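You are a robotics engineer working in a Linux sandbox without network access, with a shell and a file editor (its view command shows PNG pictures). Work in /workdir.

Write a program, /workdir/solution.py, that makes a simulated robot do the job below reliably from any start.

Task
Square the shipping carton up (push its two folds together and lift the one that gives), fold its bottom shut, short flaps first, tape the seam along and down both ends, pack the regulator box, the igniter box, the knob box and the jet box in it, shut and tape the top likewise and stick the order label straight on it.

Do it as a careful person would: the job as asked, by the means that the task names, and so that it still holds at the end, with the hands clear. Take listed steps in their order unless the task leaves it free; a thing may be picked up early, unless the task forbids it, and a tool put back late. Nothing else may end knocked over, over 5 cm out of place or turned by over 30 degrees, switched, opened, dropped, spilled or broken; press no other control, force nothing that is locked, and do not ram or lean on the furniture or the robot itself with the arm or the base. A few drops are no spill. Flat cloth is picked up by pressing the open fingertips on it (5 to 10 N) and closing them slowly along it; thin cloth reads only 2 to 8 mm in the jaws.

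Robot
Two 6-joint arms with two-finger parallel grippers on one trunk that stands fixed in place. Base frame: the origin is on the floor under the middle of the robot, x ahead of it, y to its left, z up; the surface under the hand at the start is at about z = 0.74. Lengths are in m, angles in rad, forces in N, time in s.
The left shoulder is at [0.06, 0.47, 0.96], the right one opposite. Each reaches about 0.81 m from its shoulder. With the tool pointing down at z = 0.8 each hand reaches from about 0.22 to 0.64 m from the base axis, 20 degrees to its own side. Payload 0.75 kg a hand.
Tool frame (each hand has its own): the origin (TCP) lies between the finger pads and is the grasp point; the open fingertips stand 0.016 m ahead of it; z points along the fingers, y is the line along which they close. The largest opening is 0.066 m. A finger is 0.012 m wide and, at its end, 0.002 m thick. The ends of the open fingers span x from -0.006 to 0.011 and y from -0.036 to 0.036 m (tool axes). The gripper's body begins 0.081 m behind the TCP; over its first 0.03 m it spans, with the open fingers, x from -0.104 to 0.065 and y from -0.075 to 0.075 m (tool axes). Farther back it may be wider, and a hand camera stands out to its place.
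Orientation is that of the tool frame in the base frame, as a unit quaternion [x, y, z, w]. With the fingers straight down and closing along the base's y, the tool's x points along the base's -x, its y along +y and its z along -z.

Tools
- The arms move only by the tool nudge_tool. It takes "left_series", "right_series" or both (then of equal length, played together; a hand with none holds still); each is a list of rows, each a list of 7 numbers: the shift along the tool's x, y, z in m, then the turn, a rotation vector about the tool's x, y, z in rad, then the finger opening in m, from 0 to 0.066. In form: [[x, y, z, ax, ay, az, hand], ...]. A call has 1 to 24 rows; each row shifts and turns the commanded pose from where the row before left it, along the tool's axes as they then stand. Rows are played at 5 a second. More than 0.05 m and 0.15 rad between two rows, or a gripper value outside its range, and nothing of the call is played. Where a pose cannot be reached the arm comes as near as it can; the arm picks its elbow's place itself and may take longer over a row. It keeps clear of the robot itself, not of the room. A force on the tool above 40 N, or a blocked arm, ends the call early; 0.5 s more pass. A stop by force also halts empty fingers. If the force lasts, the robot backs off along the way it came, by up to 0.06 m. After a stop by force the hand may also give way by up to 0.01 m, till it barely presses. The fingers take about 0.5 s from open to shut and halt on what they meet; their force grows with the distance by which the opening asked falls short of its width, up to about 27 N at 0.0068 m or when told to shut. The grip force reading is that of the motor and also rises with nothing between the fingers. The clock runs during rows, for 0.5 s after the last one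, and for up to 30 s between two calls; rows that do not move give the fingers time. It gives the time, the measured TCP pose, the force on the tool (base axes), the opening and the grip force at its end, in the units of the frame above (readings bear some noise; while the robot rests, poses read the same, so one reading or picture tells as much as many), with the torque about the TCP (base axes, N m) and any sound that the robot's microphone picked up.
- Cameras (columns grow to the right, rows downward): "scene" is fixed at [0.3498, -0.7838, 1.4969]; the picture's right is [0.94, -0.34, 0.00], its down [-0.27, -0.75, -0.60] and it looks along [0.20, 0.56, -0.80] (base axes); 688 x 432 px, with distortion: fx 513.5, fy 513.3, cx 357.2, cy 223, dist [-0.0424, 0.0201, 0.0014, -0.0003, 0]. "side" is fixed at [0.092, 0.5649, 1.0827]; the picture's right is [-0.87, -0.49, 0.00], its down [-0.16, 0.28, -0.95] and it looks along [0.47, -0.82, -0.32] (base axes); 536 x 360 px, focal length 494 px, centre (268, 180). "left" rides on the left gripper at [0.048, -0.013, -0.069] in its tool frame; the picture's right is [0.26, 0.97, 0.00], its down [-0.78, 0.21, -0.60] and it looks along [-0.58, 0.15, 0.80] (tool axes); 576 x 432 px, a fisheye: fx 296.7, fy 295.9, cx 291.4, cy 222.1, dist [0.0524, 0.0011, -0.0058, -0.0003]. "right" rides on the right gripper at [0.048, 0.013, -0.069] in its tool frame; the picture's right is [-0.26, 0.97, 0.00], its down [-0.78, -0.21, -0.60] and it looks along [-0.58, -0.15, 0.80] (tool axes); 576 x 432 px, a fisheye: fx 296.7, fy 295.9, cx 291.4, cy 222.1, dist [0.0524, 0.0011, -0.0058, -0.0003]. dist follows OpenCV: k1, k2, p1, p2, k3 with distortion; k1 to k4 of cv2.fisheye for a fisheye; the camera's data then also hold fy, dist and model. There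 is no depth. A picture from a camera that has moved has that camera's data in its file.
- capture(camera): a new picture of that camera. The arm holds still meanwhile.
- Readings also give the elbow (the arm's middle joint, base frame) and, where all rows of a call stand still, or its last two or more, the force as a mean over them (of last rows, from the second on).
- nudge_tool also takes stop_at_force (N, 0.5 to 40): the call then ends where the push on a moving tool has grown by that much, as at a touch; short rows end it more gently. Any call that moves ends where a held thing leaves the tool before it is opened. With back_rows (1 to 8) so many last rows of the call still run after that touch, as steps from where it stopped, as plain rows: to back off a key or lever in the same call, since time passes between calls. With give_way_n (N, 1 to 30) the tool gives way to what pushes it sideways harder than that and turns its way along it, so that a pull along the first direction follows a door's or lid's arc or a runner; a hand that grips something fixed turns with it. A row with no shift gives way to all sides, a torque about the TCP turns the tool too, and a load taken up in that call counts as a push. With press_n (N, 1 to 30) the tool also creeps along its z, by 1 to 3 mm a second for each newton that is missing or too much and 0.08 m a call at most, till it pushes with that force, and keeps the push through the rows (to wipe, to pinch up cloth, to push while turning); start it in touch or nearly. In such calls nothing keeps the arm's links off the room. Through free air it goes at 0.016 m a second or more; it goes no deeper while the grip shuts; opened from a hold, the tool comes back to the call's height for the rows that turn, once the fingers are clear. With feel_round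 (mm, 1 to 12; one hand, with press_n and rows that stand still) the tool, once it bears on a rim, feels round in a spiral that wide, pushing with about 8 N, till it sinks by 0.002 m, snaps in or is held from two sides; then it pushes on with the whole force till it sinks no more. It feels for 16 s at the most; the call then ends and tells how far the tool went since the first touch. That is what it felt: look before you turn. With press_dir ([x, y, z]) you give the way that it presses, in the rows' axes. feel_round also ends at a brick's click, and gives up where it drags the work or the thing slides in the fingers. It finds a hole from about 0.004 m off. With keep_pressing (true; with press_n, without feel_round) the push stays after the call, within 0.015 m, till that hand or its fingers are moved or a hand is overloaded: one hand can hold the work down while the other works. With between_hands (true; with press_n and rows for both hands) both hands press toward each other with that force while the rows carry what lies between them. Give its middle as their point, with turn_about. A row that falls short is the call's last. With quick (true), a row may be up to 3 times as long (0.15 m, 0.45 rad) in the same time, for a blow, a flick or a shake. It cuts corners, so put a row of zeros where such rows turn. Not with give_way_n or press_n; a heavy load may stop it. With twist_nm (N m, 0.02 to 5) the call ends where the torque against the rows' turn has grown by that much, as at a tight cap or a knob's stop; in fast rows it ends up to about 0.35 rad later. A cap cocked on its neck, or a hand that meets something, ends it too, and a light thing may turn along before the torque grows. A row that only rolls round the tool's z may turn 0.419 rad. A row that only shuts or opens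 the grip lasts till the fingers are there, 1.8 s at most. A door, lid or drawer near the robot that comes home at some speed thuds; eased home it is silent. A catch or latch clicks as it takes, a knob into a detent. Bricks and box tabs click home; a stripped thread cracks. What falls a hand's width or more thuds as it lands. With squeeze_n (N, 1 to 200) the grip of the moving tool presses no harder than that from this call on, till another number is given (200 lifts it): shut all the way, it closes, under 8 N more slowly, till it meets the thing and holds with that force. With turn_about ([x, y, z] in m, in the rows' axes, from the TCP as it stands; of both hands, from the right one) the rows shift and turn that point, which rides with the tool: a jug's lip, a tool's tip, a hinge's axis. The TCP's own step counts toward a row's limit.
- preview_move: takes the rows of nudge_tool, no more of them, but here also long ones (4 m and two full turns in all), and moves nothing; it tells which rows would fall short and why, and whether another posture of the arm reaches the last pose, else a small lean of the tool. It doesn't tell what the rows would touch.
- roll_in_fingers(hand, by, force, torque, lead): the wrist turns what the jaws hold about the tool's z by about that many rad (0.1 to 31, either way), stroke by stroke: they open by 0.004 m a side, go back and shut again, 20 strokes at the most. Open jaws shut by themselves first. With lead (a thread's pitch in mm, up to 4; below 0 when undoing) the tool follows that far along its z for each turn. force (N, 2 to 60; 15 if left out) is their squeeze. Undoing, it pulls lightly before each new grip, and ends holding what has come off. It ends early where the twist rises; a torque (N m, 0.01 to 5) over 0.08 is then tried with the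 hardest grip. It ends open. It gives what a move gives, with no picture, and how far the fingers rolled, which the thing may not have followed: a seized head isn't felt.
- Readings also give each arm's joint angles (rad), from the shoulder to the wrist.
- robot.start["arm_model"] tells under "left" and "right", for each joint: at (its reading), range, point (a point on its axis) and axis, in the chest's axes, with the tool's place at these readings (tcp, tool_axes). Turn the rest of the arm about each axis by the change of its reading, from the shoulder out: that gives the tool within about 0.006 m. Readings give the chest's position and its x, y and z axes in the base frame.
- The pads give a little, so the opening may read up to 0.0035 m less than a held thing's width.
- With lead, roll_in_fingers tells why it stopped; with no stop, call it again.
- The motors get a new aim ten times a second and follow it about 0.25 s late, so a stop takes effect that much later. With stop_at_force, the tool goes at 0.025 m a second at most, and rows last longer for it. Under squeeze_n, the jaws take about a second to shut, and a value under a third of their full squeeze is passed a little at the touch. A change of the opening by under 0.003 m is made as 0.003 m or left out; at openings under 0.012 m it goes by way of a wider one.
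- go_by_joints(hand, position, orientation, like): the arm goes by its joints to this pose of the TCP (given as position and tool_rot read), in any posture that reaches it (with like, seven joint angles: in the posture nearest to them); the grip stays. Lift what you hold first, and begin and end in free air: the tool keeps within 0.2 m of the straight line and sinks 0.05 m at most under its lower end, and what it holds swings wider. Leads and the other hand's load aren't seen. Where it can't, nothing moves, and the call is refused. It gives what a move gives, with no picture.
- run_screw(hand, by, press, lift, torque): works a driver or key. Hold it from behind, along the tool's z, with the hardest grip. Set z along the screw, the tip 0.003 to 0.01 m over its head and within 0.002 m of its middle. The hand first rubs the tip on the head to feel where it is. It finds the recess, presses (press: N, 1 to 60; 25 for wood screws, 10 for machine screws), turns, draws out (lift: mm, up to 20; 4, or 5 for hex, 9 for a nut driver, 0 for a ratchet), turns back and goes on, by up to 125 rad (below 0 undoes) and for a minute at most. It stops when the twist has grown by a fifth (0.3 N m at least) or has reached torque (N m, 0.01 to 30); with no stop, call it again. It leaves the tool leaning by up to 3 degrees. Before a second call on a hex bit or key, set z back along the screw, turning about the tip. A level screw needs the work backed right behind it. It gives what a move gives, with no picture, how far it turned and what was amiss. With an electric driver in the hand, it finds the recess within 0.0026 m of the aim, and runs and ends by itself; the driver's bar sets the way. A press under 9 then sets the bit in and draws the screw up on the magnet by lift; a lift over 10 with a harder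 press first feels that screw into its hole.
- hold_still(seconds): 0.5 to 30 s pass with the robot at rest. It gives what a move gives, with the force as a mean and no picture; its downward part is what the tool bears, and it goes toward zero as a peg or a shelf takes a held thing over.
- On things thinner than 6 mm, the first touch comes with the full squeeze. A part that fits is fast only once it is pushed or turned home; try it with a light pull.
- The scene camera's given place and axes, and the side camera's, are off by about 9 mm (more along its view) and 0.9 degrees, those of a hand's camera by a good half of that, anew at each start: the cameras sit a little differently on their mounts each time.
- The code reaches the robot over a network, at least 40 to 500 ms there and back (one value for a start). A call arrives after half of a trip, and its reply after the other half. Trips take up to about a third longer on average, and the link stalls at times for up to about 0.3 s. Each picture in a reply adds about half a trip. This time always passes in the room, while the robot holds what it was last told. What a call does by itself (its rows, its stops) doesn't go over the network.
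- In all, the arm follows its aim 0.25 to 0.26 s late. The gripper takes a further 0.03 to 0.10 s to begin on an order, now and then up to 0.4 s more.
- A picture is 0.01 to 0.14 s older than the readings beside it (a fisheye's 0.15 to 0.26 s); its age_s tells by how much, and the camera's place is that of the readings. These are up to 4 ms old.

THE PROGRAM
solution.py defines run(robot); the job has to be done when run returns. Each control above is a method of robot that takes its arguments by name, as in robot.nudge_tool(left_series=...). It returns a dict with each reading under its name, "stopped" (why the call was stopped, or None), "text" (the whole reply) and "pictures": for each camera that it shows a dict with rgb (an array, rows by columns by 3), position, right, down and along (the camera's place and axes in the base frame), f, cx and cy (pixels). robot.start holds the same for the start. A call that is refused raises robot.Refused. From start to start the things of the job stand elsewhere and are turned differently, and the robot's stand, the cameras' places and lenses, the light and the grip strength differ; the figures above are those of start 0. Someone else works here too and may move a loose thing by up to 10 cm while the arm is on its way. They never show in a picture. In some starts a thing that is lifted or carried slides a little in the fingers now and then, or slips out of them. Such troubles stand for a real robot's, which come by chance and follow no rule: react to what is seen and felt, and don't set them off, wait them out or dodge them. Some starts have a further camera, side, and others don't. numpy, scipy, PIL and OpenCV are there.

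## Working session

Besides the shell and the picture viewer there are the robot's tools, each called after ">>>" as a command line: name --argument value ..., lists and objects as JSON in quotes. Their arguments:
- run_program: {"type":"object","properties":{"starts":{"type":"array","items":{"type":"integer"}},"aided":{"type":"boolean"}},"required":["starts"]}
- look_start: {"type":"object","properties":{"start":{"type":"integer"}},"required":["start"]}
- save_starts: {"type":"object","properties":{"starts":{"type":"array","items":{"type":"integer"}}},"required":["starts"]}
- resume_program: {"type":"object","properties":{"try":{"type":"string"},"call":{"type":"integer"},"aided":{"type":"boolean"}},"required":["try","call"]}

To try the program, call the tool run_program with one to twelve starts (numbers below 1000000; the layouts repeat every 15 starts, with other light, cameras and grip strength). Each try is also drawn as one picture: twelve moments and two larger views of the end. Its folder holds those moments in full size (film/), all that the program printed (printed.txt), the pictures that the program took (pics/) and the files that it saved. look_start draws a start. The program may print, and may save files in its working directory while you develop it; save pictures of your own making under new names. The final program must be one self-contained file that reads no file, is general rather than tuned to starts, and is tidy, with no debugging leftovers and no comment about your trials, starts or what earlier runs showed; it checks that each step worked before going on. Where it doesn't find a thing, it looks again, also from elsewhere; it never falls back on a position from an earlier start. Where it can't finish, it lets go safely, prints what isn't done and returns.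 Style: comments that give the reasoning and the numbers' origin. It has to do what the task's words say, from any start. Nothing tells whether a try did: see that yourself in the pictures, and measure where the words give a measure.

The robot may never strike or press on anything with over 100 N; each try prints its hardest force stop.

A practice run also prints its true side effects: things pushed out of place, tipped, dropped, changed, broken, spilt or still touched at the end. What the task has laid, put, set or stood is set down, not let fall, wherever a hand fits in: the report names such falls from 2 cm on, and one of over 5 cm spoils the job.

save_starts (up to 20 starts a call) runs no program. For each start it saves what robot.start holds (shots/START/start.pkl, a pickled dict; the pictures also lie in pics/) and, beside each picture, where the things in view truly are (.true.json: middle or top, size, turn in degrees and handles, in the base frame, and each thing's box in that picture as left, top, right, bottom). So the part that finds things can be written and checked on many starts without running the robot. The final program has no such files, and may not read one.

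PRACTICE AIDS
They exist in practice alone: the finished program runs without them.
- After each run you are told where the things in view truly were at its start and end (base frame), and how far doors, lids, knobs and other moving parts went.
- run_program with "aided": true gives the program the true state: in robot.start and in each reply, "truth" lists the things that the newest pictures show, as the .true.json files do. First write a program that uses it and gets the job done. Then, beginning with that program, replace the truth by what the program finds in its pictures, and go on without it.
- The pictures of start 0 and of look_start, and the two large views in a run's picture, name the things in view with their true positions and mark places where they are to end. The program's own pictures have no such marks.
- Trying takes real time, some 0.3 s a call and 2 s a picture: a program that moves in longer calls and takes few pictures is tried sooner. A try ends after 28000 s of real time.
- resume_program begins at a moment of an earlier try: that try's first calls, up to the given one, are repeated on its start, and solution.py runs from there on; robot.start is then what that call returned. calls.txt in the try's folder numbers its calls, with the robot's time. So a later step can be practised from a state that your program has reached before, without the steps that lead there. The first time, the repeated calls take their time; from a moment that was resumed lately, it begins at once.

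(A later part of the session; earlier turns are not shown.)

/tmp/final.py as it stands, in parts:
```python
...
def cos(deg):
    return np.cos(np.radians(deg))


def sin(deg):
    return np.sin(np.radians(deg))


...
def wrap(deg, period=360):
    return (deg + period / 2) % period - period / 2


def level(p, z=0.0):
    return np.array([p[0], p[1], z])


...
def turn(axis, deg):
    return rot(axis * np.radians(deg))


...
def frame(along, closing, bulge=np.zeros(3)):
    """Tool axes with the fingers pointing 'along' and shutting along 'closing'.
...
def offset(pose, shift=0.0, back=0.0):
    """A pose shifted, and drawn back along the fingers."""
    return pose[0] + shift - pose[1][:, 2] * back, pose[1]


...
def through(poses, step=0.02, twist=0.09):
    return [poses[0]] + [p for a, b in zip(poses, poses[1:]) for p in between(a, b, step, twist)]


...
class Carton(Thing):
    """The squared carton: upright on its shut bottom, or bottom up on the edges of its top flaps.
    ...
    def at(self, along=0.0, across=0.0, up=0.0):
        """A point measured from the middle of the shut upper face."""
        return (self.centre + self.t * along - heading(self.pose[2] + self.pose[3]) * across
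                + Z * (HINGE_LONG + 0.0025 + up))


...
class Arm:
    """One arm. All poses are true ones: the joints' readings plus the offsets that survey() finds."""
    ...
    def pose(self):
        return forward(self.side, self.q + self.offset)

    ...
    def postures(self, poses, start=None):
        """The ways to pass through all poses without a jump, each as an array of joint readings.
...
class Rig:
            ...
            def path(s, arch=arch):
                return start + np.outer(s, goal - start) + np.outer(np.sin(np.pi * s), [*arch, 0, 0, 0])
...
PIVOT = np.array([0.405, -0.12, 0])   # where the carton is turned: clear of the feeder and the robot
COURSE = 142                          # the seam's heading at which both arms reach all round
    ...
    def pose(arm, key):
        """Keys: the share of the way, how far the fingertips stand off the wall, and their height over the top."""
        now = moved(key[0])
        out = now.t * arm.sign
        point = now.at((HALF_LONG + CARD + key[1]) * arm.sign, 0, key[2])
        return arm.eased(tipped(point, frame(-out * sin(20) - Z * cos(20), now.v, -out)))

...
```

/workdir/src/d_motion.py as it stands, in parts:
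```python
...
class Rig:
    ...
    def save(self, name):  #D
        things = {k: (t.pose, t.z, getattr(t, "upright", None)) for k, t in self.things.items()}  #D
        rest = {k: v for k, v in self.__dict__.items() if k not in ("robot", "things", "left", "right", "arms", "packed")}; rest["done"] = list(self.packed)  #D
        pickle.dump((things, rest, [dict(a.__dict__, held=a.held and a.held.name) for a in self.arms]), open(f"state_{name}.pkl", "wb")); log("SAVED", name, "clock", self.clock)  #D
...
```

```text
truly, parts that move: shipping carton left bottom flap turns from 90 (shut) to 0 (open) degrees: 0 at the start, 0 to 0.4 on the way, 0.3 at the end; shipping carton front bottom flap turns from 90 (shut) to 0 (open) degrees: 0 at the start, 0 to 0.3 on the way, 0.3 at the end; shipping carton left wall turns from 90 (shut) to 0 (open) degrees: 2 at the start, 2 to 135 on the way, 89.5 at the end; shipping carton back bottom flap turns from 90 (shut) to 0 (open) degrees: 0 at the start, -0.5 to 1.3 on the way, 0.3 at the end; shipping carton right bottom flap turns from 90 (shut) to 0 (open) degrees: -0 at the start, -0 to -0 on the way, -0 at the end; shipping carton left top flap turns from 90 (shut) to 0 (open) degrees: 0 at the start, 0 to 0 on the way, -0 at the end; shipping carton back wall turns from 90 (shut) to 0 (open) degrees: 178 at the start, 45 to 178 on the way, 90.5 at the end; shipping carton front top flap turns from 90 (shut) to 0 (open) degrees: 0 at the start, 0 to 1.3 on the way, 1.3 at the end
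Mishap in 'place it for taping': the right hand cannot reach
Mishap in 'place it for taping': the right hand cannot reach
Mishap in 'place it for taping': the right hand cannot reach
Mishap in 'place it for taping': the right hand cannot reach
Mishap in 'place it for taping': the right hand cannot reach
Mishap in 'place it for taping': the right hand cannot reach
Mishap in 'place it for taping': the right hand cannot reach
Mishap in 'place it for taping': the right hand cannot reach
Gave up: it did not work in 8 attempts. Not done: place it for taping; fold the short bottom flaps; shut and tape the bottom; turn the carton over; place it for packing; open its top wide; pack the regulator box; pack the igniter box; pack the knob box; pack the jet box; place it for taping again; fold the short top flaps; shut and tape the top; stick the label on; put the tape gun back

start 1010: the program ran to its end; ended at 1582 s after 652 calls; force stops 0; side effects: none; picture: runs/114_start1010/film.png
truly, at the start (base frame, m): shipping carton middle [0.454, -0.184, 0.742], turned -90.0 degrees; regulator box middle [0.425, 0.032, 0.759], turned -42.0 degrees; shipping carton inside top [0.409, -0.184, 0.828], turned -90.0 degrees; igniter box middle [0.352, 0.157, 0.755], turned -135.0 degrees; knob box middle [0.549, -0.023, 0.759], turned -32.0 degrees; jet box middle [0.491, 0.134, 0.753], turned -14.0 degrees; order label middle [0.574, 0.092, 0.815], turned -90.0 degrees; shipping carton back wall middle [0.454, -0.353, 0.752], turned to 178.0 degrees (shut 90.0, open 0.0); shipping carton left wall middle [0.454, -0.148, 0.749], turned to 2.0 degrees (shut 90.0, open 0.0); shipping carton front bottom flap middle [0.36, -0.184, 0.742], turned to 0.0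 degrees (shut 90.0, open 0.0); shipping carton back bottom flap middle [0.36, -0.353, 0.752], turned to 0.0 degrees (shut 90.0, open 0.0); shipping carton left bottom flap middle [0.364, -0.148, 0.749], turned to 0.0 degrees (shut 90.0, open 0.0); shipping carton front top flap middle [0.548, -0.184, 0.742], turned to 0.0 degrees (shut 90.0, open 0.0); shipping carton right wall middle [0.454, -0.389, 0.745], turned to 2.0 degrees (shut 90.0, open 0.0); shipping carton back top flap middle [0.548, -0.353, 0.752], turned to 0.0 degrees (shut 90.0, open 0.0); shipping carton left top flap middle [0.544, -0.148, 0.749], turned to 0.0 degrees (shut 90.0, open 0.0)
truly, at the end (base frame, m): shipping carton middle [0.45, -0.005, 0.792], turned -39.0 degrees; regulator box middle [0.449, -0.112, 0.766], turned 51.0 degrees; shipping carton inside top [0.396, -0.073, 0.748], turned -39.0 degrees; igniter box middle [0.444, -0.113, 0.8], turned -130.0 degrees; knob box middle [0.389, -0.066, 0.764], turned -39.0 degrees; jet box middle [0.394, -0.07, 0.796], turned -40.0 degrees; order label middle [0.426, -0.035, 0.845], turned -130.0 degrees; rack post middle [0.489, 0.443, 0.806], turned -90.0 degrees; rack post middle [0.489, 0.393, 0.806], turned -90.0 degrees; brass thumb nut middle [0.36, 0.443, 0.761], turned -90.0 degrees; brass thumb nut middle [0.416, 0.443, 0.761], turned -90.0 degrees; brass thumb nut middle [0.304, 0.443, 0.761], turned -90.0 degrees; short burner tube middle [0.39, 0.514, 0.749], turned -89.0 degrees; short burner tube middle [0.39, 0.574, 0.749], turned -90.0 degrees
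truly, parts that move: shipping carton back wall turns from 90 (shut) to 0 (open) degrees: 178 at the start, 45 to 178 on the way, 92.1 at the end; shipping carton left wall turns from 90 (shut) to 0 (open) degrees: 2 at the start, 2 to 135 on the way, 87.9 at the end; shipping carton front bottom flap turns from 90 (shut) to 0 (open) degrees: 0 at the start, -2.5 to 90.3 on the way, 90 at the end; shipping carton back bottom flap turns from 90 (shut) to 0 (open) degrees: 0 at the start, -2.8 to 90.3 on the way, 90 at the end; shipping carton left bottom flap turns from 90 (shut) to 0 (open) degrees: 0 at the start, 0 to 154.2 on the way, 89.7 at the end; shipping carton front top flap turns from 90 (shut) to 0 (open) degrees: 0 at the start, -54.4 to 90.3 on the way, 90.3 at the end; shipping carton right wall turns from 90 (shut) to 0 (open) degrees: 2 at the start, 2 to 135 on the way, 87.9 at the end; shipping carton back top flap turns from 90 (shut) to 0 (open) degrees: 0 at the start, -51.3 to 90.3 on the way, 89.7 at the end

start 1011: the program ran to its end; ended at 1398 s after 624 calls; force stops 0; side effects: none; picture: runs/114_start1011/film.png
truly, at the start (base frame, m): shipping carton middle [0.428, -0.135, 0.742], turned -68.0 degrees; regulator box middle [0.438, 0.262, 0.759], turned -101.0 degrees; shipping carton inside top [0.387, -0.152, 0.828], turned -68.0 degrees; igniter box middle [0.347, 0.1, 0.755], turned 65.0 degrees; knob box middle [0.448, 0.065, 0.759], turned -110.0 degrees; jet box middle [0.336, 0.271, 0.753], turned -14.0 degrees; order label middle [0.603, 0.1, 0.815], turned -96.0 degrees; shipping carton left bottom flap middle [0.331, -0.137, 0.749], turned to 0.0 degrees (shut 90.0, open 0.0); shipping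 carton front bottom flap middle [0.341, -0.171, 0.742], turned to 0.0 degrees (shut 90.0, open 0.0); shipping carton left wall middle [0.415, -0.103, 0.749], turned to 2.0 degrees (shut 90.0, open 0.0); shipping carton left top flap middle [0.498, -0.069, 0.749], turned to 0.0 degrees (shut 90.0, open 0.0); shipping carton back bottom flap middle [0.405, -0.328, 0.752], turned to 0.0 degrees (shut 90.0, open 0.0); shipping carton front top flap middle [0.515, -0.1, 0.742], turned to 0.0 degrees (shut 90.0, open 0.0); shipping carton back wall middle [0.492, -0.293, 0.752], turned to 178.0 degrees (shut 90.0, open 0.0); shipping carton right bottom flap middle [0.422, -0.359, 0.745], turned to -0.0 degrees (shut 90.0, open 0.0); shipping carton right wall middle [0.505, -0.326, 0.745], turned to 2.0 degrees (shut 90.0, open 0.0)
truly, at the end (base frame, m): shipping carton middle [0.453, 0.001, 0.792], turned -40.0 degrees; regulator box middle [0.451, -0.106, 0.766], turned 50.0 degrees; shipping carton inside top [0.397, -0.065, 0.748], turned -40.0 degrees; igniter box middle [0.448, -0.102, 0.8], turned 50.0 degrees; knob box middle [0.392, -0.06, 0.764], turned -38.0 degrees; jet box middle [0.392, -0.059, 0.796], turned 142.0 degrees; order label middle [0.426, -0.031, 0.845], turned -131.0 degrees; rack post middle [0.489, 0.493, 0.806], turned -90.0 degrees; rack post middle [0.489, 0.443, 0.806], turned -90.0 degrees; brass thumb nut middle [0.36, 0.493, 0.761], turned -90.0 degrees; brass thumb nut middle [0.416, 0.493, 0.761], turned -90.0 degrees; brass thumb nut middle [0.304, 0.493, 0.761], turned -90.0 degrees; parts board middle [0.399, 0.469, 0.753], turned -90.0 degrees; short burner tube middle [0.39, 0.564, 0.749], turned -89.0 degrees
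truly, parts that move: shipping carton left bottom flap turns from 90 (shut) to 0 (open) degrees: 0 at the start, 0 to 157.6 on the way, 89.7 at the end; shipping carton front bottom flap turns from 90 (shut) to 0 (open) degrees: 0 at the start, -2.5 to 90.3 on the way, 90 at the end; shipping carton left wall turns from 90 (shut) to 0 (open) degrees: 2 at the start, 2 to 135 on the way, 87.8 at the end; shipping carton left top flap turns from 90 (shut) to 0 (open) degrees: 0 at the start, 0 to 156.4 on the way, 90 at the end; shipping carton back bottom flap turns from 90 (shut) to 0 (open) degrees: 0 at the start, -2.3 to 90.3 on the way, 90 at the end; shipping carton front top flap turns from 90 (shut) to 0 (open) degrees: 0 at the start, -56.1 to 90.3 on the way, 90.3 at the end; shipping carton back wall turns from 90 (shut) to 0 (open) degrees: 178 at the start, 45 to 178 on the way, 92.2 at the end; shipping carton right bottom flap turns from 90 (shut) to 0 (open) degrees: -0 at the start, -0 to 162.9 on the way, 89.7 at the end
```

```bash
cd /workdir && cp solution.py /workdir/dev/final_114.py && dev/cfg None 5 dev/all.py
```

```text
(no output)
```

>>> run_program --starts '[1009,1000,1003]' --aided true

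```text
start 1009: the program ran to its end; ended at 403 s after 169 calls; force stops 0; side effects: none; picture: runs/115_start1009/film.png
truly, at the start (base frame, m): shipping carton middle [0.504, -0.134, 0.742], turned -90.0 degrees; regulator box middle [0.425, 0.059, 0.759], turned 41.0 degrees; shipping carton inside top [0.459, -0.134, 0.828], turned -90.0 degrees; igniter box middle [0.354, 0.223, 0.755], turned -17.0 degrees; knob box middle [0.532, 0.149, 0.759], turned 177.0 degrees; jet box middle [0.513, 0.256, 0.753], turned 31.0 degrees; order label middle [0.624, 0.142, 0.815], turned -90.0 degrees; shipping carton left bottom flap middle [0.414, -0.098, 0.749], turned to 0.0 degrees (shut 90.0, open 0.0); shipping carton front bottom flap middle [0.41, -0.134, 0.742], turned to 0.0 degrees (shut 90.0, open 0.0); shipping carton left wall middle [0.504, -0.098, 0.749], turned to 2.0 degrees (shut 90.0, open 0.0); shipping carton back bottom flap middle [0.41, -0.303, 0.752], turned to 0.0 degrees (shut 90.0, open 0.0); shipping carton right bottom flap middle [0.414, -0.339, 0.745], turned to -0.0 degrees (shut 90.0, open 0.0); shipping carton left top flap middle [0.594, -0.098, 0.749], turned to 0.0 degrees (shut 90.0, open 0.0); shipping carton back wall middle [0.504, -0.303, 0.752], turned to 178.0 degrees (shut 90.0, open 0.0); rack post middle [0.539, 0.443, 0.806], turned -90.0 degrees; shipping carton front top flap middle [0.598, -0.134, 0.742], turned to 0.0 degrees (shut 90.0, open 0.0)
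truly, at the end (base frame, m): shipping carton middle [0.348, -0.168, 0.876], turned -39.0 degrees; regulator box middle [0.437, 0.194, 0.759], turned 150.0 degrees; shipping carton inside top [0.402, -0.101, 0.921], turned -39.0 degrees; igniter box middle [0.354, 0.223, 0.755], turned -17.0 degrees; knob box middle [0.532, 0.149, 0.759], turned 177.0 degrees; jet box middle [0.513, 0.256, 0.753], turned 31.0 degrees; order label middle [0.624, 0.142, 0.815], turned -90.0 degrees; shipping carton front bottom flap middle [0.347, -0.169, 0.97], turned to -1.4 degrees (shut 90.0, open 0.0); rack post middle [0.539, 0.493, 0.806], turned -90.0 degrees; brass thumb nut middle [0.354, 0.493, 0.761], turned -90.0 degrees; rack post middle [0.539, 0.443, 0.806], turned -90.0 degrees; brass thumb nut middle [0.41, 0.493, 0.761], turned -90.0 degrees; brass thumb nut middle [0.466, 0.493, 0.761], turned -90.0 degrees
truly, parts that move: shipping carton left bottom flap turns from 90 (shut) to 0 (open) degrees: 0 at the start, 0 to 153.6 on the way, 90.7 at the end; shipping carton front bottom flap turns from 90 (shut) to 0 (open) degrees: 0 at the start, -1.6 to 3.7 on the way, -1.4 at the end; shipping carton left wall turns from 90 (shut) to 0 (open) degrees: 2 at the start, 2 to 135 on the way, 87.7 at the end; shipping carton back bottom flap turns from 90 (shut) to 0 (open) degrees: 0 at the start, -1.8 to 1.3 on the way, -0 at the end; shipping carton right bottom flap turns from 90 (shut) to 0 (open) degrees: -0 at the start, -0 to 165 on the way, 92.8 at the end; shipping carton left top flap turns from 90 (shut) to 0 (open) degrees: 0 at the start, 0 to 0 on the way, 0 at the end; shipping carton back wall turns from 90 (shut) to 0 (open) degrees: 178 at the start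, 45 to 178 on the way, 92.3 at the end; shipping carton front top flap turns from 90 (shut) to 0 (open) degrees: 0 at the start, 0 to 1.3 on the way, 0.6 at the end

start 1000: the program ran to its end; ended at 544 s after 228 calls; force stops 0; side effects: none; picture: runs/115_start1000/film.png
truly, at the start (base frame, m): shipping carton middle [0.448, -0.143, 0.742], turned -92.0 degrees; regulator box middle [0.369, 0.103, 0.759], turned -36.0 degrees; shipping carton inside top [0.403, -0.141, 0.828], turned -92.0 degrees; igniter box middle [0.41, 0.286, 0.755], turned -32.0 degrees; knob box middle [0.475, 0.046, 0.759], turned 136.0 degrees; jet box middle [0.562, 0.074, 0.753], turned 86.0 degrees; order label middle [0.537, 0.233, 0.815], turned -107.0 degrees; shipping carton left bottom flap middle [0.359, -0.105, 0.749], turned to 0.0 degrees (shut 90.0, open 0.0); shipping carton front bottom flap middle [0.354, -0.14, 0.742], turned to 0.0 degrees (shut 90.0, open 0.0); shipping carton left wall middle [0.449, -0.108, 0.749], turned to 2.0 degrees (shut 90.0, open 0.0); shipping carton back bottom flap middle [0.348, -0.309, 0.752], turned to 0.0 degrees (shut 90.0, open 0.0); label feeder middle [0.562, 0.226, 0.777], turned -107.0 degrees; shipping carton back wall middle [0.442, -0.313, 0.752], turned to 178.0 degrees (shut 90.0, open 0.0); shipping carton left top flap middle [0.539, -0.111, 0.749], turned to 0.0 degrees (shut 90.0, open 0.0); shipping carton right bottom flap middle [0.351, -0.345, 0.745], turned to -0.0 degrees (shut 90.0, open 0.0); shipping carton front top flap middle [0.542, -0.146, 0.742], turned to 0.0 degrees (shut 90.0, open 0.0)
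truly, at the end (base frame, m): shipping carton middle [0.34, -0.147, 0.876], turned -39.0 degrees; regulator box middle [0.329, 0.334, 0.759], turned -89.0 degrees; shipping carton inside top [0.395, -0.08, 0.921], turned -39.0 degrees; igniter box middle [0.41, 0.286, 0.755], turned -32.0 degrees; knob box middle [0.317, 0.238, 0.759], turned -89.0 degrees; jet box middle [0.438, 0.199, 0.753], turned 150.0 degrees; order label middle [0.537, 0.233, 0.815], turned -107.0 degrees; rack post middle [0.489, 0.493, 0.806], turned -90.0 degrees; rack post middle [0.489, 0.443, 0.806], turned -90.0 degrees; shipping carton front bottom flap middle [0.34, -0.148, 0.97], turned to -1.3 degrees (shut 90.0, open 0.0); brass thumb nut middle [0.36, 0.493, 0.761], turned -90.0 degrees; brass thumb nut middle [0.416, 0.493, 0.761], turned -90.0 degrees; brass thumb nut middle [0.304, 0.493, 0.761], turned -90.0 degrees; red tape gun middle [0.474, -0.508, 0.769], turned 0.0 degrees
truly, parts that move: shipping carton left bottom flap turns from 90 (shut) to 0 (open) degrees: 0 at the start, 0 to 161.5 on the way, 95.4 at the end; shipping carton front bottom flap turns from 90 (shut) to 0 (open) degrees: 0 at the start, -2.6 to 1.3 on the way, -1.3 at the end; shipping carton left wall turns from 90 (shut) to 0 (open) degrees: 2 at the start, 2 to 135 on the way, 89.3 at the end; shipping carton back bottom flap turns from 90 (shut) to 0 (open) degrees: 0 at the start, -1.5 to 2.1 on the way, -1.4 at the end; shipping carton back wall turns from 90 (shut) to 0 (open) degrees: 178 at the start, 45 to 178 on the way, 90.7 at the end; shipping carton left top flap turns from 90 (shut) to 0 (open) degrees: 0 at the start, 0 to 0.1 on the way, 0.1 at the end; shipping carton right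 bottom flap turns from 90 (shut) to 0 (open) degrees: -0 at the start, -0 to 159.3 on the way, 92.6 at the end; shipping carton front top flap turns from 90 (shut) to 0 (open) degrees: 0 at the start, 0 to 1.6 on the way, 0 at the end

start 1003: the program ran to its end; ended at 517 s after 226 calls; force stops 0; side effects: none; picture: runs/115_start1003/film.png
truly, at the start (base frame, m): shipping carton middle [0.497, -0.247, 0.742], turned -107.0 degrees; regulator box middle [0.402, -0.04, 0.759], turned -92.0 degrees; shipping carton inside top [0.454, -0.234, 0.828], turned -107.0 degrees; igniter box middle [0.379, 0.078, 0.755], turned 89.0 degrees; knob box middle [0.462, 0.196, 0.759], turned 114.0 degrees; jet box middle [0.562, 0.179, 0.753], turned 103.0 degrees; order label middle [0.575, 0.039, 0.815], turned -98.0 degrees; shipping carton left bottom flap middle [0.421, -0.188, 0.749], turned to 0.0 degrees (shut 90.0, open 0.0); shipping carton front bottom flap middle [0.407, -0.22, 0.742], turned to 0.0 degrees (shut 90.0, open 0.0); shipping carton left wall middle [0.507, -0.213, 0.749], turned to 2.0 degrees (shut 90.0, open 0.0); shipping carton back bottom flap middle [0.359, -0.383, 0.752], turned to 0.0 degrees (shut 90.0, open 0.0); label feeder middle [0.6, 0.036, 0.777], turned -98.0 degrees; shipping carton right bottom flap middle [0.353, -0.418, 0.745], turned to -0.0 degrees (shut 90.0, open 0.0); shipping carton back wall middle [0.449, -0.41, 0.752], turned to 178.0 degrees (shut 90.0, open 0.0); shipping carton left top flap middle [0.593, -0.239, 0.749], turned to 0.0 degrees (shut 90.0, open 0.0); shipping carton front top flap middle [0.587, -0.273, 0.742], turned to 0.0 degrees (shut 90.0, open 0.0)
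truly, at the end (base frame, m): shipping carton middle [0.336, -0.158, 0.876], turned -39.0 degrees; regulator box middle [0.317, 0.159, 0.759], turned -91.0 degrees; shipping carton inside top [0.39, -0.091, 0.921], turned -39.0 degrees; igniter box middle [0.365, 0.236, 0.755], turned 90.0 degrees; knob box middle [0.462, 0.196, 0.759], turned 114.0 degrees; jet box middle [0.562, 0.179, 0.753], turned 103.0 degrees; order label middle [0.575, 0.039, 0.815], turned -98.0 degrees; shipping carton front bottom flap middle [0.336, -0.158, 0.97], turned to 0.1 degrees (shut 90.0, open 0.0); rack post middle [0.489, 0.393, 0.806], turned -90.0 degrees; rack post middle [0.489, 0.343, 0.806], turned -90.0 degrees
truly, parts that move: shipping carton left bottom flap turns from 90 (shut) to 0 (open) degrees: 0 at the start, 0 to 153.5 on the way, 88.5 at the end; shipping carton front bottom flap turns from 90 (shut) to 0 (open) degrees: 0 at the start, -2.7 to 0.4 on the way, 0.1 at the end; shipping carton left wall turns from 90 (shut) to 0 (open) degrees: 2 at the start, 2 to 135 on the way, 87.8 at the end; shipping carton back bottom flap turns from 90 (shut) to 0 (open) degrees: 0 at the start, -0.3 to 2.2 on the way, 1.5 at the end; shipping carton right bottom flap turns from 90 (shut) to 0 (open) degrees: -0 at the start, -0 to 157.1 on the way, 88.9 at the end; shipping carton back wall turns from 90 (shut) to 0 (open) degrees: 178 at the start, 45 to 178 on the way, 92.2 at the end; shipping carton left top flap turns from 90 (shut) to 0 (open) degrees: 0 at the start, 0 to 1.1 on the way, 1 at the end; shipping carton front top flap turns from 90 (shut) to 0 (open) degrees: 0 at the start, 0 to 1.3 on the way, 0.6 at the end
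Mishap in 'make room': the regulator box was not gripped
again: make room
```

```bash
cd /workdir && for s in 1009 1000 1003; do echo == $s; RUN=115_start$s dev/lg 'survey|STEP|MISHAP|flaps \[|locate carton|truth|squaring|SAVED|left the' 150 | sed -n '1,46p' | grep -v "^STEP [01]" | head -40; done
```

```text
== 1009
 locate carton [0.95 1907] [0.503 -0.129 -89.675] moved [-0.035 0.017 -0.013]
survey [array([0 , 0.1, -0.1, 1 , -0.9, -0.1]), array([0 , 0 , 0.2, 1 , -1.2, 4.6])] [0.9 0.8 0.9 0.9 0.9 0.9 0.8 1 0.9 0.9 0.9 0.8 0.9 1] [[1853, 200
SAVED 0 115_start1009 call 47
SAVED 1 115_start1009 call 69
STEP 2 square the carton
 locate carton [0.9 149] [0.506 -0.131 -89.976] moved [0.259 1.081 -0.157]
squaring at [0.506 -0.131 -89.976] None
 locate carton [0.88 154] [0.489 -0.146 -89.931] moved [-0.895 -1.076 0.045]
squaring at [0.489 -0.146 -89.931] 12
 locate carton [0.88 286] [0.498 -0.176 -90.757 93.117] moved [9.048 -0.334 -0.826]
 locate carton [0.53 170] [0.489 -0.176 -89.931 74] moved [0 0 0]
 locate carton [0.35 111] [0.489 -0.176 -89.931 58] moved [0 0 0]
 locate carton [0.34 109] [0.489 -0.176 -89.931 42] moved [0 0 0]
 locate carton [0.35 91] [0.489 -0.176 -89.931 3] moved [0 0 0]
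 flaps [93]
 >> truth [0.497, -0.178, 0.742] -91.0 0 lw=93 rw=93
SAVED 2 115_start1009 call 106
STEP 3 stand it bottom up
 locate carton [0.75 223] [0.405 -0.114 88.105 89.658 1.818 0.149 3.763 1.788] moved [0.028 5.761 -1.138]
 locate carton [0.57 177] [0.405 -0.12 89.243 75 0 0 0 0] moved [0 0 0]
 locate carton [0.32 93] [0.405 -0.12 89.243 60 0 0 0 0] moved [0 0 0]
 locate carton [0.4 124] [0.405 -0.12 -90.757 90] moved [0 0 0]
 flaps [90 2 1 5 2]
 >> truth [0.315, -0.112, 0.876] -92.0 90 lw=90 rw=90
SAVED 3 115_start1009 call 121
STEP 4 place it for taping
 locate carton [0.74 233] [0.393 -0.092 140.026 83.229 0.748 2.06 2.119 0.456] moved [3.239 -6.783 -1.974]
 locate carton [0.81 260] [0.398 -0.097 140.381 77.826 0.662 1.677 1.998 1.022] moved [8.489 -12.459 -1.619]
 flaps [78 1 2 2 1]
 >> truth [0.33, -0.153, 0.876] -39.0 90 lw=78 rw=78
SAVED 4 115_start1009 call 135
STEP 5 fold the short bottom flaps
360 l [0.306 -0.037 0.914] miss [8 -4 9] [-1 -2 0] F [6 -8 5] g 30.0 stopped in row 5 (right hand): the held thing left the tool; the commanded pose i
360 r [0.475 -0.177 0.91] miss [-5 7 4] [1 1 0] F [3 1 3] g 30.2 stopped in row 5 (right hand): the held thing left the tool; the commanded pose is no
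stopped in row 5 (right hand): the held thing left the tool; the commanded pose is now the measured one [array([1.14, 0.72, 0.96, -0.07, 1.36, 2.03]),
360 l [0.306 -0.037 0.914] miss [0 0 0] [0 0 0] F [6 -8 5] g 30.0 stopped in row 5 (right hand): the held thing left the tool; the commanded pose is n
360 r [0.475 -0.177 0.91] miss [0 0 0] [0 0 0] F [3 1 3] g 30.2 stopped in row 5 (right hand): the held thing left the tool; the commanded pose is now
362 l [0.301 -0.035 0.914] miss [7 -5 9] [-2 -1 0] F [1 -4 3] g 21.0 stopped in row 4 (right hand): the held thing left the tool; the commanded pose i
362 r [0.477 -0.179 0.909] miss [-7 9 3] [1 1 0] F [-5 -2 1] g 20.5 stopped in row 4 (right hand): the held thing left the tool; the commanded pose is
stopped in row 4 (right hand): the held thing left the tool; the commanded pose is now the measured one [array([1.14, 0.71, 0.99, -0.06, 1.35, 2.03]),
== 1000
 locate carton [0.91 1950] [0.439 -0.144 -92.241] moved [-0.076 0.036 0.003]
survey [array([1.3, 0.3, 0.2, -1.6, -0.1, 0.4]), array([1.2, -0.1, 0.7, -3.8, 1.2, 3])] [0.9 0.9 0.8 0.8 0.9 0.9 0.9 0.9 0.9 0.9 0.9 0.9 0.9 0.9] [[19
SAVED 0 115_start1000 call 47
SAVED 1 115_start1000 call 132
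STEP 2 square the carton
 locate carton [0.96 165] [0.439 -0.145 -92.142] moved [-0.514 -0.378 -0.067]
squaring at [0.439 -0.145 -92.142] 0
 locate carton [0.92 291] [0.446 -0.169 -93.571 92.802] moved [8.424 5.879 -1.429]
 locate carton [0.58 180] [0.438 -0.175 -92.142 74] moved [0 0 0]
 locate carton [0.29 86] [0.438 -0.175 -92.142 58] moved [0 0 0]
 locate carton [0.3 94] [0.438 -0.175 -92.142 42] moved [0 0 0]
 locate carton [0.3 81] [0.438 -0.175 -92.142 3] moved [0 0 0]
 flaps [93]
 >> truth [0.456, -0.167, 0.742] -93.0 0 lw=93 rw=93
SAVED 2 115_start1000 call 160
STEP 3 stand it bottom up
 locate carton [0.83 232] [0.403 -0.112 86.698 89.382 0.037 -0.112 1.474 0.093] moved [-2.002 8.356 0.27]
 locate carton [0.81 220] [0.403 -0.111 86.823 88.837 0.42 -0.384 1.384 -0.298] moved [-2.174 8.606 0.395]
 locate carton [0.33 104] [0.405 -0.12 86.429 60 0 0 0 0] moved [0 0 0]
 locate carton [0.43 122] [0.405 -0.12 -93.571 90] moved [0 0 0]
 flaps [89 0 0 2 0]
 >> truth [0.324, -0.104, 0.876] -93.0 90 lw=89 rw=89
SAVED 3 115_start1000 call 175
STEP 4 place it for taping
 locate carton [0.81 251] [0.391 -0.088 141.668 84.997 -0.304 2.135 0.803 -0.591] moved [1.314 -3.364 -0.332]
 locate carton [0.81 250] [0.392 -0.088 141.735 84.537 0.101 2.199 0.697 -0.809] moved [1.726 -3.498 -0.265]
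 flaps [85 0 2 1 -1]
 >> truth [0.341, -0.15, 0.876] -38.0 90 lw=84 rw=84
SAVED 4 115_start1000 call 190
STEP 5 fold the short bottom flaps
494 l [0.295 -0.03 0.916] miss [6 -3 11] [-1 -1 0] F [1 -2 1] g 29.9 stopped in row 4 (left hand): the held thing left the tool; the commanded pose is
494 r [0.472 -0.165 0.915] miss [-3 8 10] [1 -1 1] F [3 3 4] g 29.9 stopped in row 4 (left hand): the held thing left the tool; the commanded pose is 
stopped in row 4 (left hand): the held thing left the tool; the commanded pose is now the measured one [array([1.13, 0.67, 1.03, -0.02, 1.32, 2.05]), 
497 l [0.29 -0.027 0.913] miss [4 -3 8] [-1 -1 0] F [2 -4 1] g 20.8 stopped in row 3 (right hand): the held thing left the tool; the commanded pose is
497 r [0.476 -0.168 0.914] miss [-3 9 9] [1 -1 2] F [3 2 3] g 19.0 stopped in row 3 (right hand): the held thing left the tool; the commanded pose is 
stopped in row 3 (right hand): the held thing left the tool; the commanded pose is now the measured one [array([1.13, 0.66, 1.07, -0.01, 1.31, 2.06]),
499 l [0.289 -0.025 0.909] miss [4 -2 4] [-1 -1 0] F [2 -4 2] g 20.0 stopped in row 1 (left hand): the held thing left the tool; the commanded pose is
499 r [0.476 -0.167 0.914] miss [-3 9 9] [1 -1 2] F [3 3 5] g 19.0 stopped in row 1 (left hand): the held thing left the tool; the commanded pose is n
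stopped in row 1 (left hand): the held thing left the tool; the commanded pose is now the measured one [array([1.13, 0.66, 1.08, -0.02, 1.31, 2.06]), 
499 l [0.289 -0.025 0.909] miss [0 0 0] [0 0 0] F [2 -4 2] g 20.0 stopped in row 1 (left hand): the held thing left the tool; the commanded pose is no
== 1003
 locate carton [0.9 1826] [0.493 -0.235 -105.868] moved [-0.037 0.198 0.01]
survey [array([1.2, 0.6, -0.2, -4.4, 2.1, -0.1]), array([-0.9, -0.3, 0.5, 4.5, -0.4, -0.4])] [0.9 0.8 0.8 0.9 0.8 0.9 0.9 0.9 0.8 0.8 0.9 0.9 0.9 0.9]
SAVED 0 115_start1003 call 47
MISHAP the regulator box was not gripped
SAVED 1 115_start1003 call 119
STEP 2 square the carton
 locate carton [0.88 166] [0.492 -0.241 -105.923] moved [-0.212 -1.871 -0.027]
squaring at [0.492 -0.241 -105.923] None
 locate carton [0.94 171] [0.493 -0.165 -105.727] moved [7.328 1.005 0.195]
squaring at [0.493 -0.165 -105.727] None
 locate carton [0.97 188] [0.44 -0.178 -74.907] moved [-5.488 12.452 3.093]
squaring at [0.44 -0.178 -74.907] -12
 locate carton [0.89 287] [0.459 -0.207 -77.435 92.533] moved [11.912 -0.328 -2.529]
 locate carton [0.44 141] [0.447 -0.207 -74.907 74] moved [0 0 0]
 locate carton [0.25 81] [0.447 -0.207 -74.907 58] moved [0 0 0]
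 locate carton [0.25 86] [0.447 -0.207 -74.907 42] moved [0 0 0]
 locate carton [0.26 98] [0.447 -0.207 -74.907 3] moved [0 0 0]
 flaps [93]
 >> truth [0.465, -0.212, 0.742] -78.0 0 lw=93 rw=93
SAVED 2 115_start1003 call 164
STEP 3 stand it bottom up
 locate carton [0.85 259] [0.4 -0.204 101.796 89.959 0.195 -0.471 1.077 0.428] moved [-4.829 1.415 -0.769]
 locate carton [0.83 254] [0.4 -0.203 101.654 88.899 0.332 0.365 1 1.16] moved [-4.876 2.338 -0.911]
 locate carton [0.53 159] [0.405 -0.206 102.565 60 0 0 0 0] moved [0 0 0]
 locate carton [0.38 123] [0.405 -0.206 -77.435 90] moved [0 0 0]
 flaps [90 1 -1 1 1]
 >> truth [0.319, -0.225, 0.876] -79.0 90 lw=89 rw=89
SAVED 3 115_start1003 call 179
STEP 4 place it for taping
 locate carton [0.93 290] [0.39 -0.088 141.102 88.28 0.425 2.404 -0.61 0.072] moved [-0.051 -3.018 -0.898]
 locate carton [0.93 294] [0.39 -0.088 141.112 87.895 0.52 2.391 -0.749 0.217] moved [0.268 -3.26 -0.888]
 flaps [88 0 3 -1 0]
 >> truth [0.339, -0.159, 0.876] -39.0 90 lw=88 rw=88
SAVED 4 115_start1003 call 192
STEP 5 fold the short bottom flaps
472 l [0.296 -0.028 0.914] miss [8 -2 8] [-1 -1 0] F [0 1 3] g 30.0 stopped in row 5 (left hand): the held thing left the tool; the commanded pose is 
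472 r [0.47 -0.164 0.915] miss [-3 10 9] [1 -1 1] F [-3 -2 2] g 30.7 stopped in row 5 (left hand): the held thing left the tool; the commanded pose is
stopped in row 5 (left hand): the held thing left the tool; the commanded pose is now the measured one [array([1.13, 0.67, 1.04, 0.02, 1.29, 2.06]), a
472 l [0.296 -0.028 0.914] miss [0 0 0] [0 0 0] F [0 1 3] g 30.0 stopped in row 5 (left hand): the held thing left the tool; the commanded pose is now
472 r [0.47 -0.164 0.915] miss [0 0 0] [0 0 0] F [-3 -2 2] g 30.7 stopped in row 5 (left hand): the held thing left the tool; the commanded pose is no
```

```bash
cd /workdir && cat > /tmp/t.py <<'EOF'
import sys; sys.path.insert(0,'/tmp')
from final import *
import final
arm=Arm('right')
def opts(carton,goal,leans=(0,15,30,45)):
    stages = [(goal, COURSE, 0.002), (goal, COURSE, -0.002)]
    if abs(wrap(COURSE - carton.pose[2])) > 20:
        stages[:1] = (carton.pose, carton.pose[2], 0.015), (PIVOT, COURSE, 0.015), (goal, COURSE, 0.015)
    rise = Z * cos(carton.pose[6]) + carton.v * sin(carton.pose[6]); out=[]
    for lean, side in product(leans, (1, -1)):
        grip = (carton.at(0, -0.087, -0.002) + rise * 0.061,
                frame(carton.t * sin(lean) - rise * cos(lean), carton.v * side - rise * (rise @ carton.v) * side))
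        poses = [offset(grip, Z * 0.02, 0.06), grip]
        for centre, course, up in stages:
            M = turn(Z, course - carton.pose[2])
            poses.append((level(centre, up) + M @ (grip[0] - level(carton.pose)), M @ grip[1]))
        ch=arm.postures(through(poses,0.03,0.15))
        if ch: out.append((lean,side,len(ch)))
    return out
goal=np.array([0.39,-0.085,0])
for fold in (-30,-15,0,5,15,30):
  for c in (85,89,100):
    print(fold,c,opts(Carton(False,(0.401,-0.118),c,90,(0,0,fold,0)),goal))
print('turned about', opts(Carton(False,(0.401,-0.118),-91,90,(0,0,0,0)),goal))
EOF
python3 /tmp/t.py; sed -n '100,135p' runs/114_start1009/calls.txt | cut -c1-150; ls runs/114_start1009/pics | head -80 | tr '\n' ' '
```

```text
-30 85 [(0, -1, 1), (15, -1, 1), (30, -1, 1), (45, 1, 1), (45, -1, 1)]
-30 89 [(0, -1, 1), (15, -1, 1), (30, 1, 1), (30, -1, 1), (45, 1, 2), (45, -1, 2)]
-30 100 [(0, 1, 1), (0, -1, 1), (15, 1, 1), (15, -1, 1), (30, 1, 1), (30, -1, 1), (45, 1, 2), (45, -1, 2)]
-15 85 [(0, 1, 1), (0, -1, 1), (15, 1, 1), (15, -1, 1), (30, 1, 1), (30, -1, 1), (45, 1, 2), (45, -1, 2)]
-15 89 [(0, 1, 1), (0, -1, 1), (15, 1, 1), (15, -1, 1), (30, 1, 2), (30, -1, 2), (45, 1, 2), (45, -1, 2)]
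-15 100 [(0, 1, 1), (0, -1, 1), (15, 1, 1), (15, -1, 1), (30, 1, 2), (30, -1, 2), (45, 1, 2), (45, -1, 2)]
0 85 [(0, 1, 1), (0, -1, 1), (15, 1, 2), (15, -1, 2), (30, 1, 2), (30, -1, 2), (45, 1, 2), (45, -1, 2)]
0 89 [(0, 1, 1), (0, -1, 1), (15, 1, 2), (15, -1, 2), (30, 1, 2), (30, -1, 2), (45, 1, 2), (45, -1, 2)]
0 100 [(0, 1, 1), (0, -1, 1), (15, 1, 2), (15, -1, 2), (30, 1, 2), (30, -1, 2), (45, 1, 2), (45, -1, 2)]
5 85 [(0, 1, 1), (0, -1, 1), (15, 1, 2), (15, -1, 2), (30, 1, 2), (30, -1, 2), (45, 1, 2), (45, -1, 2)]
5 89 [(0, 1, 1), (0, -1, 1), (15, 1, 2), (15, -1, 2), (30, 1, 2), (30, -1, 2), (45, 1, 2), (45, -1, 2)]
5 100 [(0, 1, 1), (0, -1, 1), (15, 1, 2), (15, -1, 2), (30, 1, 2), (30, -1, 2), (45, 1, 2), (45, -1, 2)]
15 85 [(0, 1, 1), (0, -1, 1), (15, 1, 1), (15, -1, 1), (30, 1, 1), (30, -1, 1), (45, 1, 1), (45, -1, 1)]
15 89 [(0, 1, 1), (0, -1, 1), (15, 1, 1), (15, -1, 1), (30, 1, 1), (30, -1, 1), (45, 1, 1), (45, -1, 1)]
15 100 [(0, 1, 1), (0, -1, 1), (15, 1, 1), (15, -1, 1), (30, 1, 1), (30, -1, 1), (45, 1, 1), (45, -1, 1)]
30 85 [(45, 1, 1), (45, -1, 1)]
30 89 [(45, 1, 1), (45, -1, 1)]
30 100 [(45, 1, 1), (45, -1, 1)]
turned about []
100 238.5 s hold_still
101 244.2 s nudge_tool
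102 245.2 s nudge_tool
103 247.7 s nudge_tool
104 250.8 s nudge_tool
105 252.1 s hold_still
106 252.4 s capture
107 255.4 s nudge_tool
108 256.7 s hold_still
109 257.1 s capture
110 263.6 s nudge_tool
111 265.5 s nudge_tool
112 267.8 s nudge_tool
113 269.1 s nudge_tool
114 270.8 s nudge_tool
115 276.5 s nudge_tool
116 280.1 s nudge_tool
117 281.8 s nudge_tool
118 283.6 s nudge_tool
119 285.5 s nudge_tool
120 286.9 s hold_still
121 287.2 s capture
122 292.3 s nudge_tool
123 293.6 s hold_still
124 294.0 s capture
125 298.4 s nudge_tool
126 299.9 s nudge_tool
127 301.4 s nudge_tool
128 303.6 s nudge_tool
129 304.9 s nudge_tool
130 306.1 s nudge_tool
131 308.4 s nudge_tool
132 309.6 s nudge_tool
133 313.5 s nudge_tool
134 316.8 s nudge_tool
135 320.9 s nudge_tool
000_left.json 000_left.png 000_right.json 000_right.png 000_scene.json 000_scene.png 000_side.json 000_side.png 006_right.json 006_right.png 010_right.json 010_right.png 014_right.json 014_right.png 018_right.json 018_right.png 022_right.json 022_right.png 026_right.json 026_right.png 030_right.json 030_right.png 036_left.json 036_left.png 040_left.json 040_left.png 044_left.json 044_left.png 048_left.json 048_left.png 052_left.json 052_left.png 057_left.json 057_left.png 061_left.json 061_left.png 067_left.json 067_left.png 074_left.json 074_left.png 082_left.json 082_left.png 090_left.json 090_left.png 094_left.json 094_left.png 097_right.json 097_right.png 107_right.json 107_right.png 135_left.json 135_left.png 138_right.json 138_right.png 152_left.json 152_left.png 155_right.json 155_right.png 170_left.json 170_left.png 173_right.json 173_right.png 188_left.json 188_left.png 191_right.json 191_right.png 205_left.json 205_left.png 208_right.json 208_right.png 223_left.json 223_left.png 226_right.json 226_right.png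 240_left.json 240_left.png 243_right.json 243_right.png 257_left.json 257_left.png 
```

```bash
cd /workdir && ls runs/114_start1009/pics | grep png | tr '\n' ' '; python3 -c "
from PIL import Image
import glob
fs=[f for f in sorted(glob.glob('runs/114_start1009/pics/*.png')) if int(f.split('/')[-1][:3])>=107][:6]
print(fs)
W=Image.new('RGB',(576*3,432*2))
for i,f in enumerate(fs): W.paste(Image.open(f),(576*(i%3),432*(i//3)))
W.save('/tmp/m.png')"; sed -n '135,175p' runs/114_start1009/calls.txt | tr '\n' ';' | sed 's/nudge_tool/n/g'
```

```text
000_left.png 000_right.png 000_scene.png 000_side.png 006_right.png 010_right.png 014_right.png 018_right.png 022_right.png 026_right.png 030_right.png 036_left.png 040_left.png 044_left.png 048_left.png 052_left.png 057_left.png 061_left.png 067_left.png 074_left.png 082_left.png 090_left.png 094_left.png 097_right.png 107_right.png 135_left.png 138_right.png 152_left.png 155_right.png 170_left.png 173_right.png 188_left.png 191_right.png 205_left.png 208_right.png 223_left.png 226_right.png 240_left.png 243_right.png 257_left.png 260_right.png 274_left.png 278_right.png 292_left.png 295_right.png ['runs/114_start1009/pics/107_right.png', 'runs/114_start1009/pics/135_left.png', 'runs/114_start1009/pics/138_right.png', 'runs/114_start1009/pics/152_left.png', 'runs/114_start1009/pics/155_right.png', 'runs/114_start1009/pics/170_left.png']
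135 320.9 s n;136 322.3 s hold_still;137 322.6 s capture;138 326.1 s n;139 327.4 s hold_still;140 327.8 s capture;141 331.1 s n;142 332.5 s n;143 334.0 s n;144 336.2 s n;145 337.5 s n;146 338.7 s n;147 341.0 s n;148 342.3 s n;149 346.1 s n;150 349.4 s n;151 353.5 s n;152 354.8 s hold_still;153 355.1 s capture;154 358.6 s n;155 359.9 s hold_still;156 360.3 s capture;157 363.8 s n;158 365.3 s n;159 366.7 s n;160 369.0 s n;161 370.2 s n;162 371.5 s n;163 373.7 s n;164 375.0 s n;165 378.9 s n;166 382.1 s n;167 386.2 s n;168 387.6 s hold_still;169 387.9 s capture;170 391.4 s n;171 392.7 s hold_still;172 393.1 s capture;173 396.2 s n;174 397.7 s n;175 399.2 s n;
```

View /tmp/m.png

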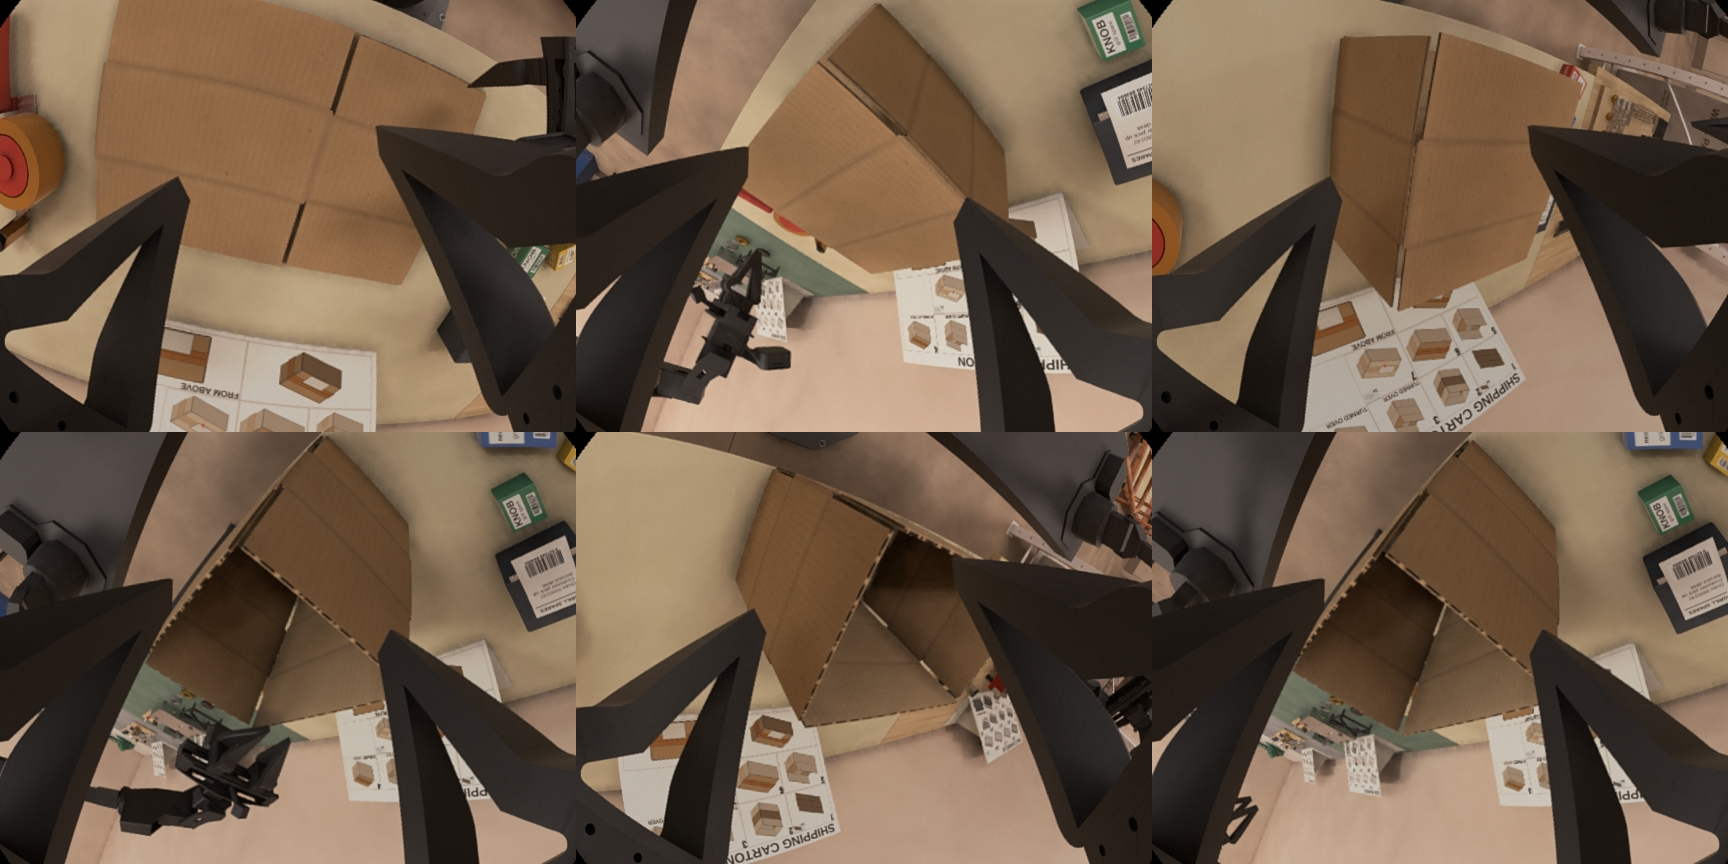

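```bash
cd /workdir && cat dev/vt.py | head -40; cat runs/114_start1009/pics/152_left.json | head -c 900
```

```text
"""offline helpers"""
import sys,json,os,glob
for f in sorted(glob.glob('/workdir/src/[a-y]_*.py')): exec(compile(open(f).read(),f,'exec'))
def log(*a):
    if VERB: print(*a)
VERB=False
def shot(arm,q,pic): arm.q=np.array(q); return Shot(arm,pic)
def draw(s,things,sc=0.48):
    im=np.clip(s.rgb[...,::-1],0,255).astype(np.uint8).copy()
    for t in things:
        i,px,nr=s.outline(t)
        if len(i)<8: continue
        off,cl=s.edges(t,px,nr,3)
        for a,g in zip(px,(cl>0.2)&(np.abs(off)<2)): cv2.circle(im,tuple(a.round().astype(int)),1,(0,255,0) if g else (255,0,255),-1)
    return cv2.resize(im,None,fx=sc,fy=sc,interpolation=cv2.INTER_AREA)
def sheet(ims,cols):
    ims=list(ims)
    while len(ims)%cols: ims.append(ims[0]*0)
    cv2.imwrite('/tmp/m.png',np.vstack([np.hstack(ims[i:i+cols]) for i in range(0,len(ims),cols)]))
def true_pose(T,t):
    k={'label':'order label','tape gun':'red tape gun'}.get(t.name,t.name); v=T[k]; yaw=v['yaw']+(90 if 'box' in k or 'label' in k else 0)
    return np.array([*v['centre'][:2],yaw])
def err(T,t):
    e=t.pose[:3]-true_pose(T,t); e[2]=wrap(e[2],90 if t.name=='knob box' else 180); return (e*[1000,1000,1]).round(1)
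class Replay:
    """gives a run's stored shots in turn"""
    def __init__(s,run):
        s.files=sorted(glob.glob(f'/workdir/runs/{run}/shot_*.pkl')); s.things={}; s.left,s.right=s.arms=Arm('left'),Arm('right'); s.T={}; s.shots=[]
    def rest(s,*a): pass
    def view(s,arm,*a):
        d=pickle.load(open(s.files.pop(0),'rb')); s.T.update(d['truth']); s.shots.append(shot(arm,d['q'],d['pic'])); return s.shots[-1]
def load(run,n):
    d=sorted(glob.glob('/workdir/runs/'+run+'*'))[0]; fs=sorted(glob.glob(d+'/shot_*.pkl'))
    D=pickle.load(open(fs[n] if n<0 else d+'/shot_%03d.pkl'%n,'rb')); a=Arm(D['side']); a.offset,a.mount_error,a.table_tone,a.q=D['offset'],D['mount'],D['tone'],D['q']
    return Shot(a,D['pic']),rebuild(D['things']),D['truth']
{"position": [0.3053, 0.1247, 1.1469], "right": [0.7449, 0.6195, -0.2476], "down": [0.5325, -0.3284, 0.7801], "along": [0.4019, -0.7129, -0.5746], "f": 296.7, "cx": 291.4, "cy": 222.1, "fy": 295.9, "dist": [0.0524, 0.0011, -0.0058, -0.0003], "model": "fisheye", "age_s": 0.191}
```

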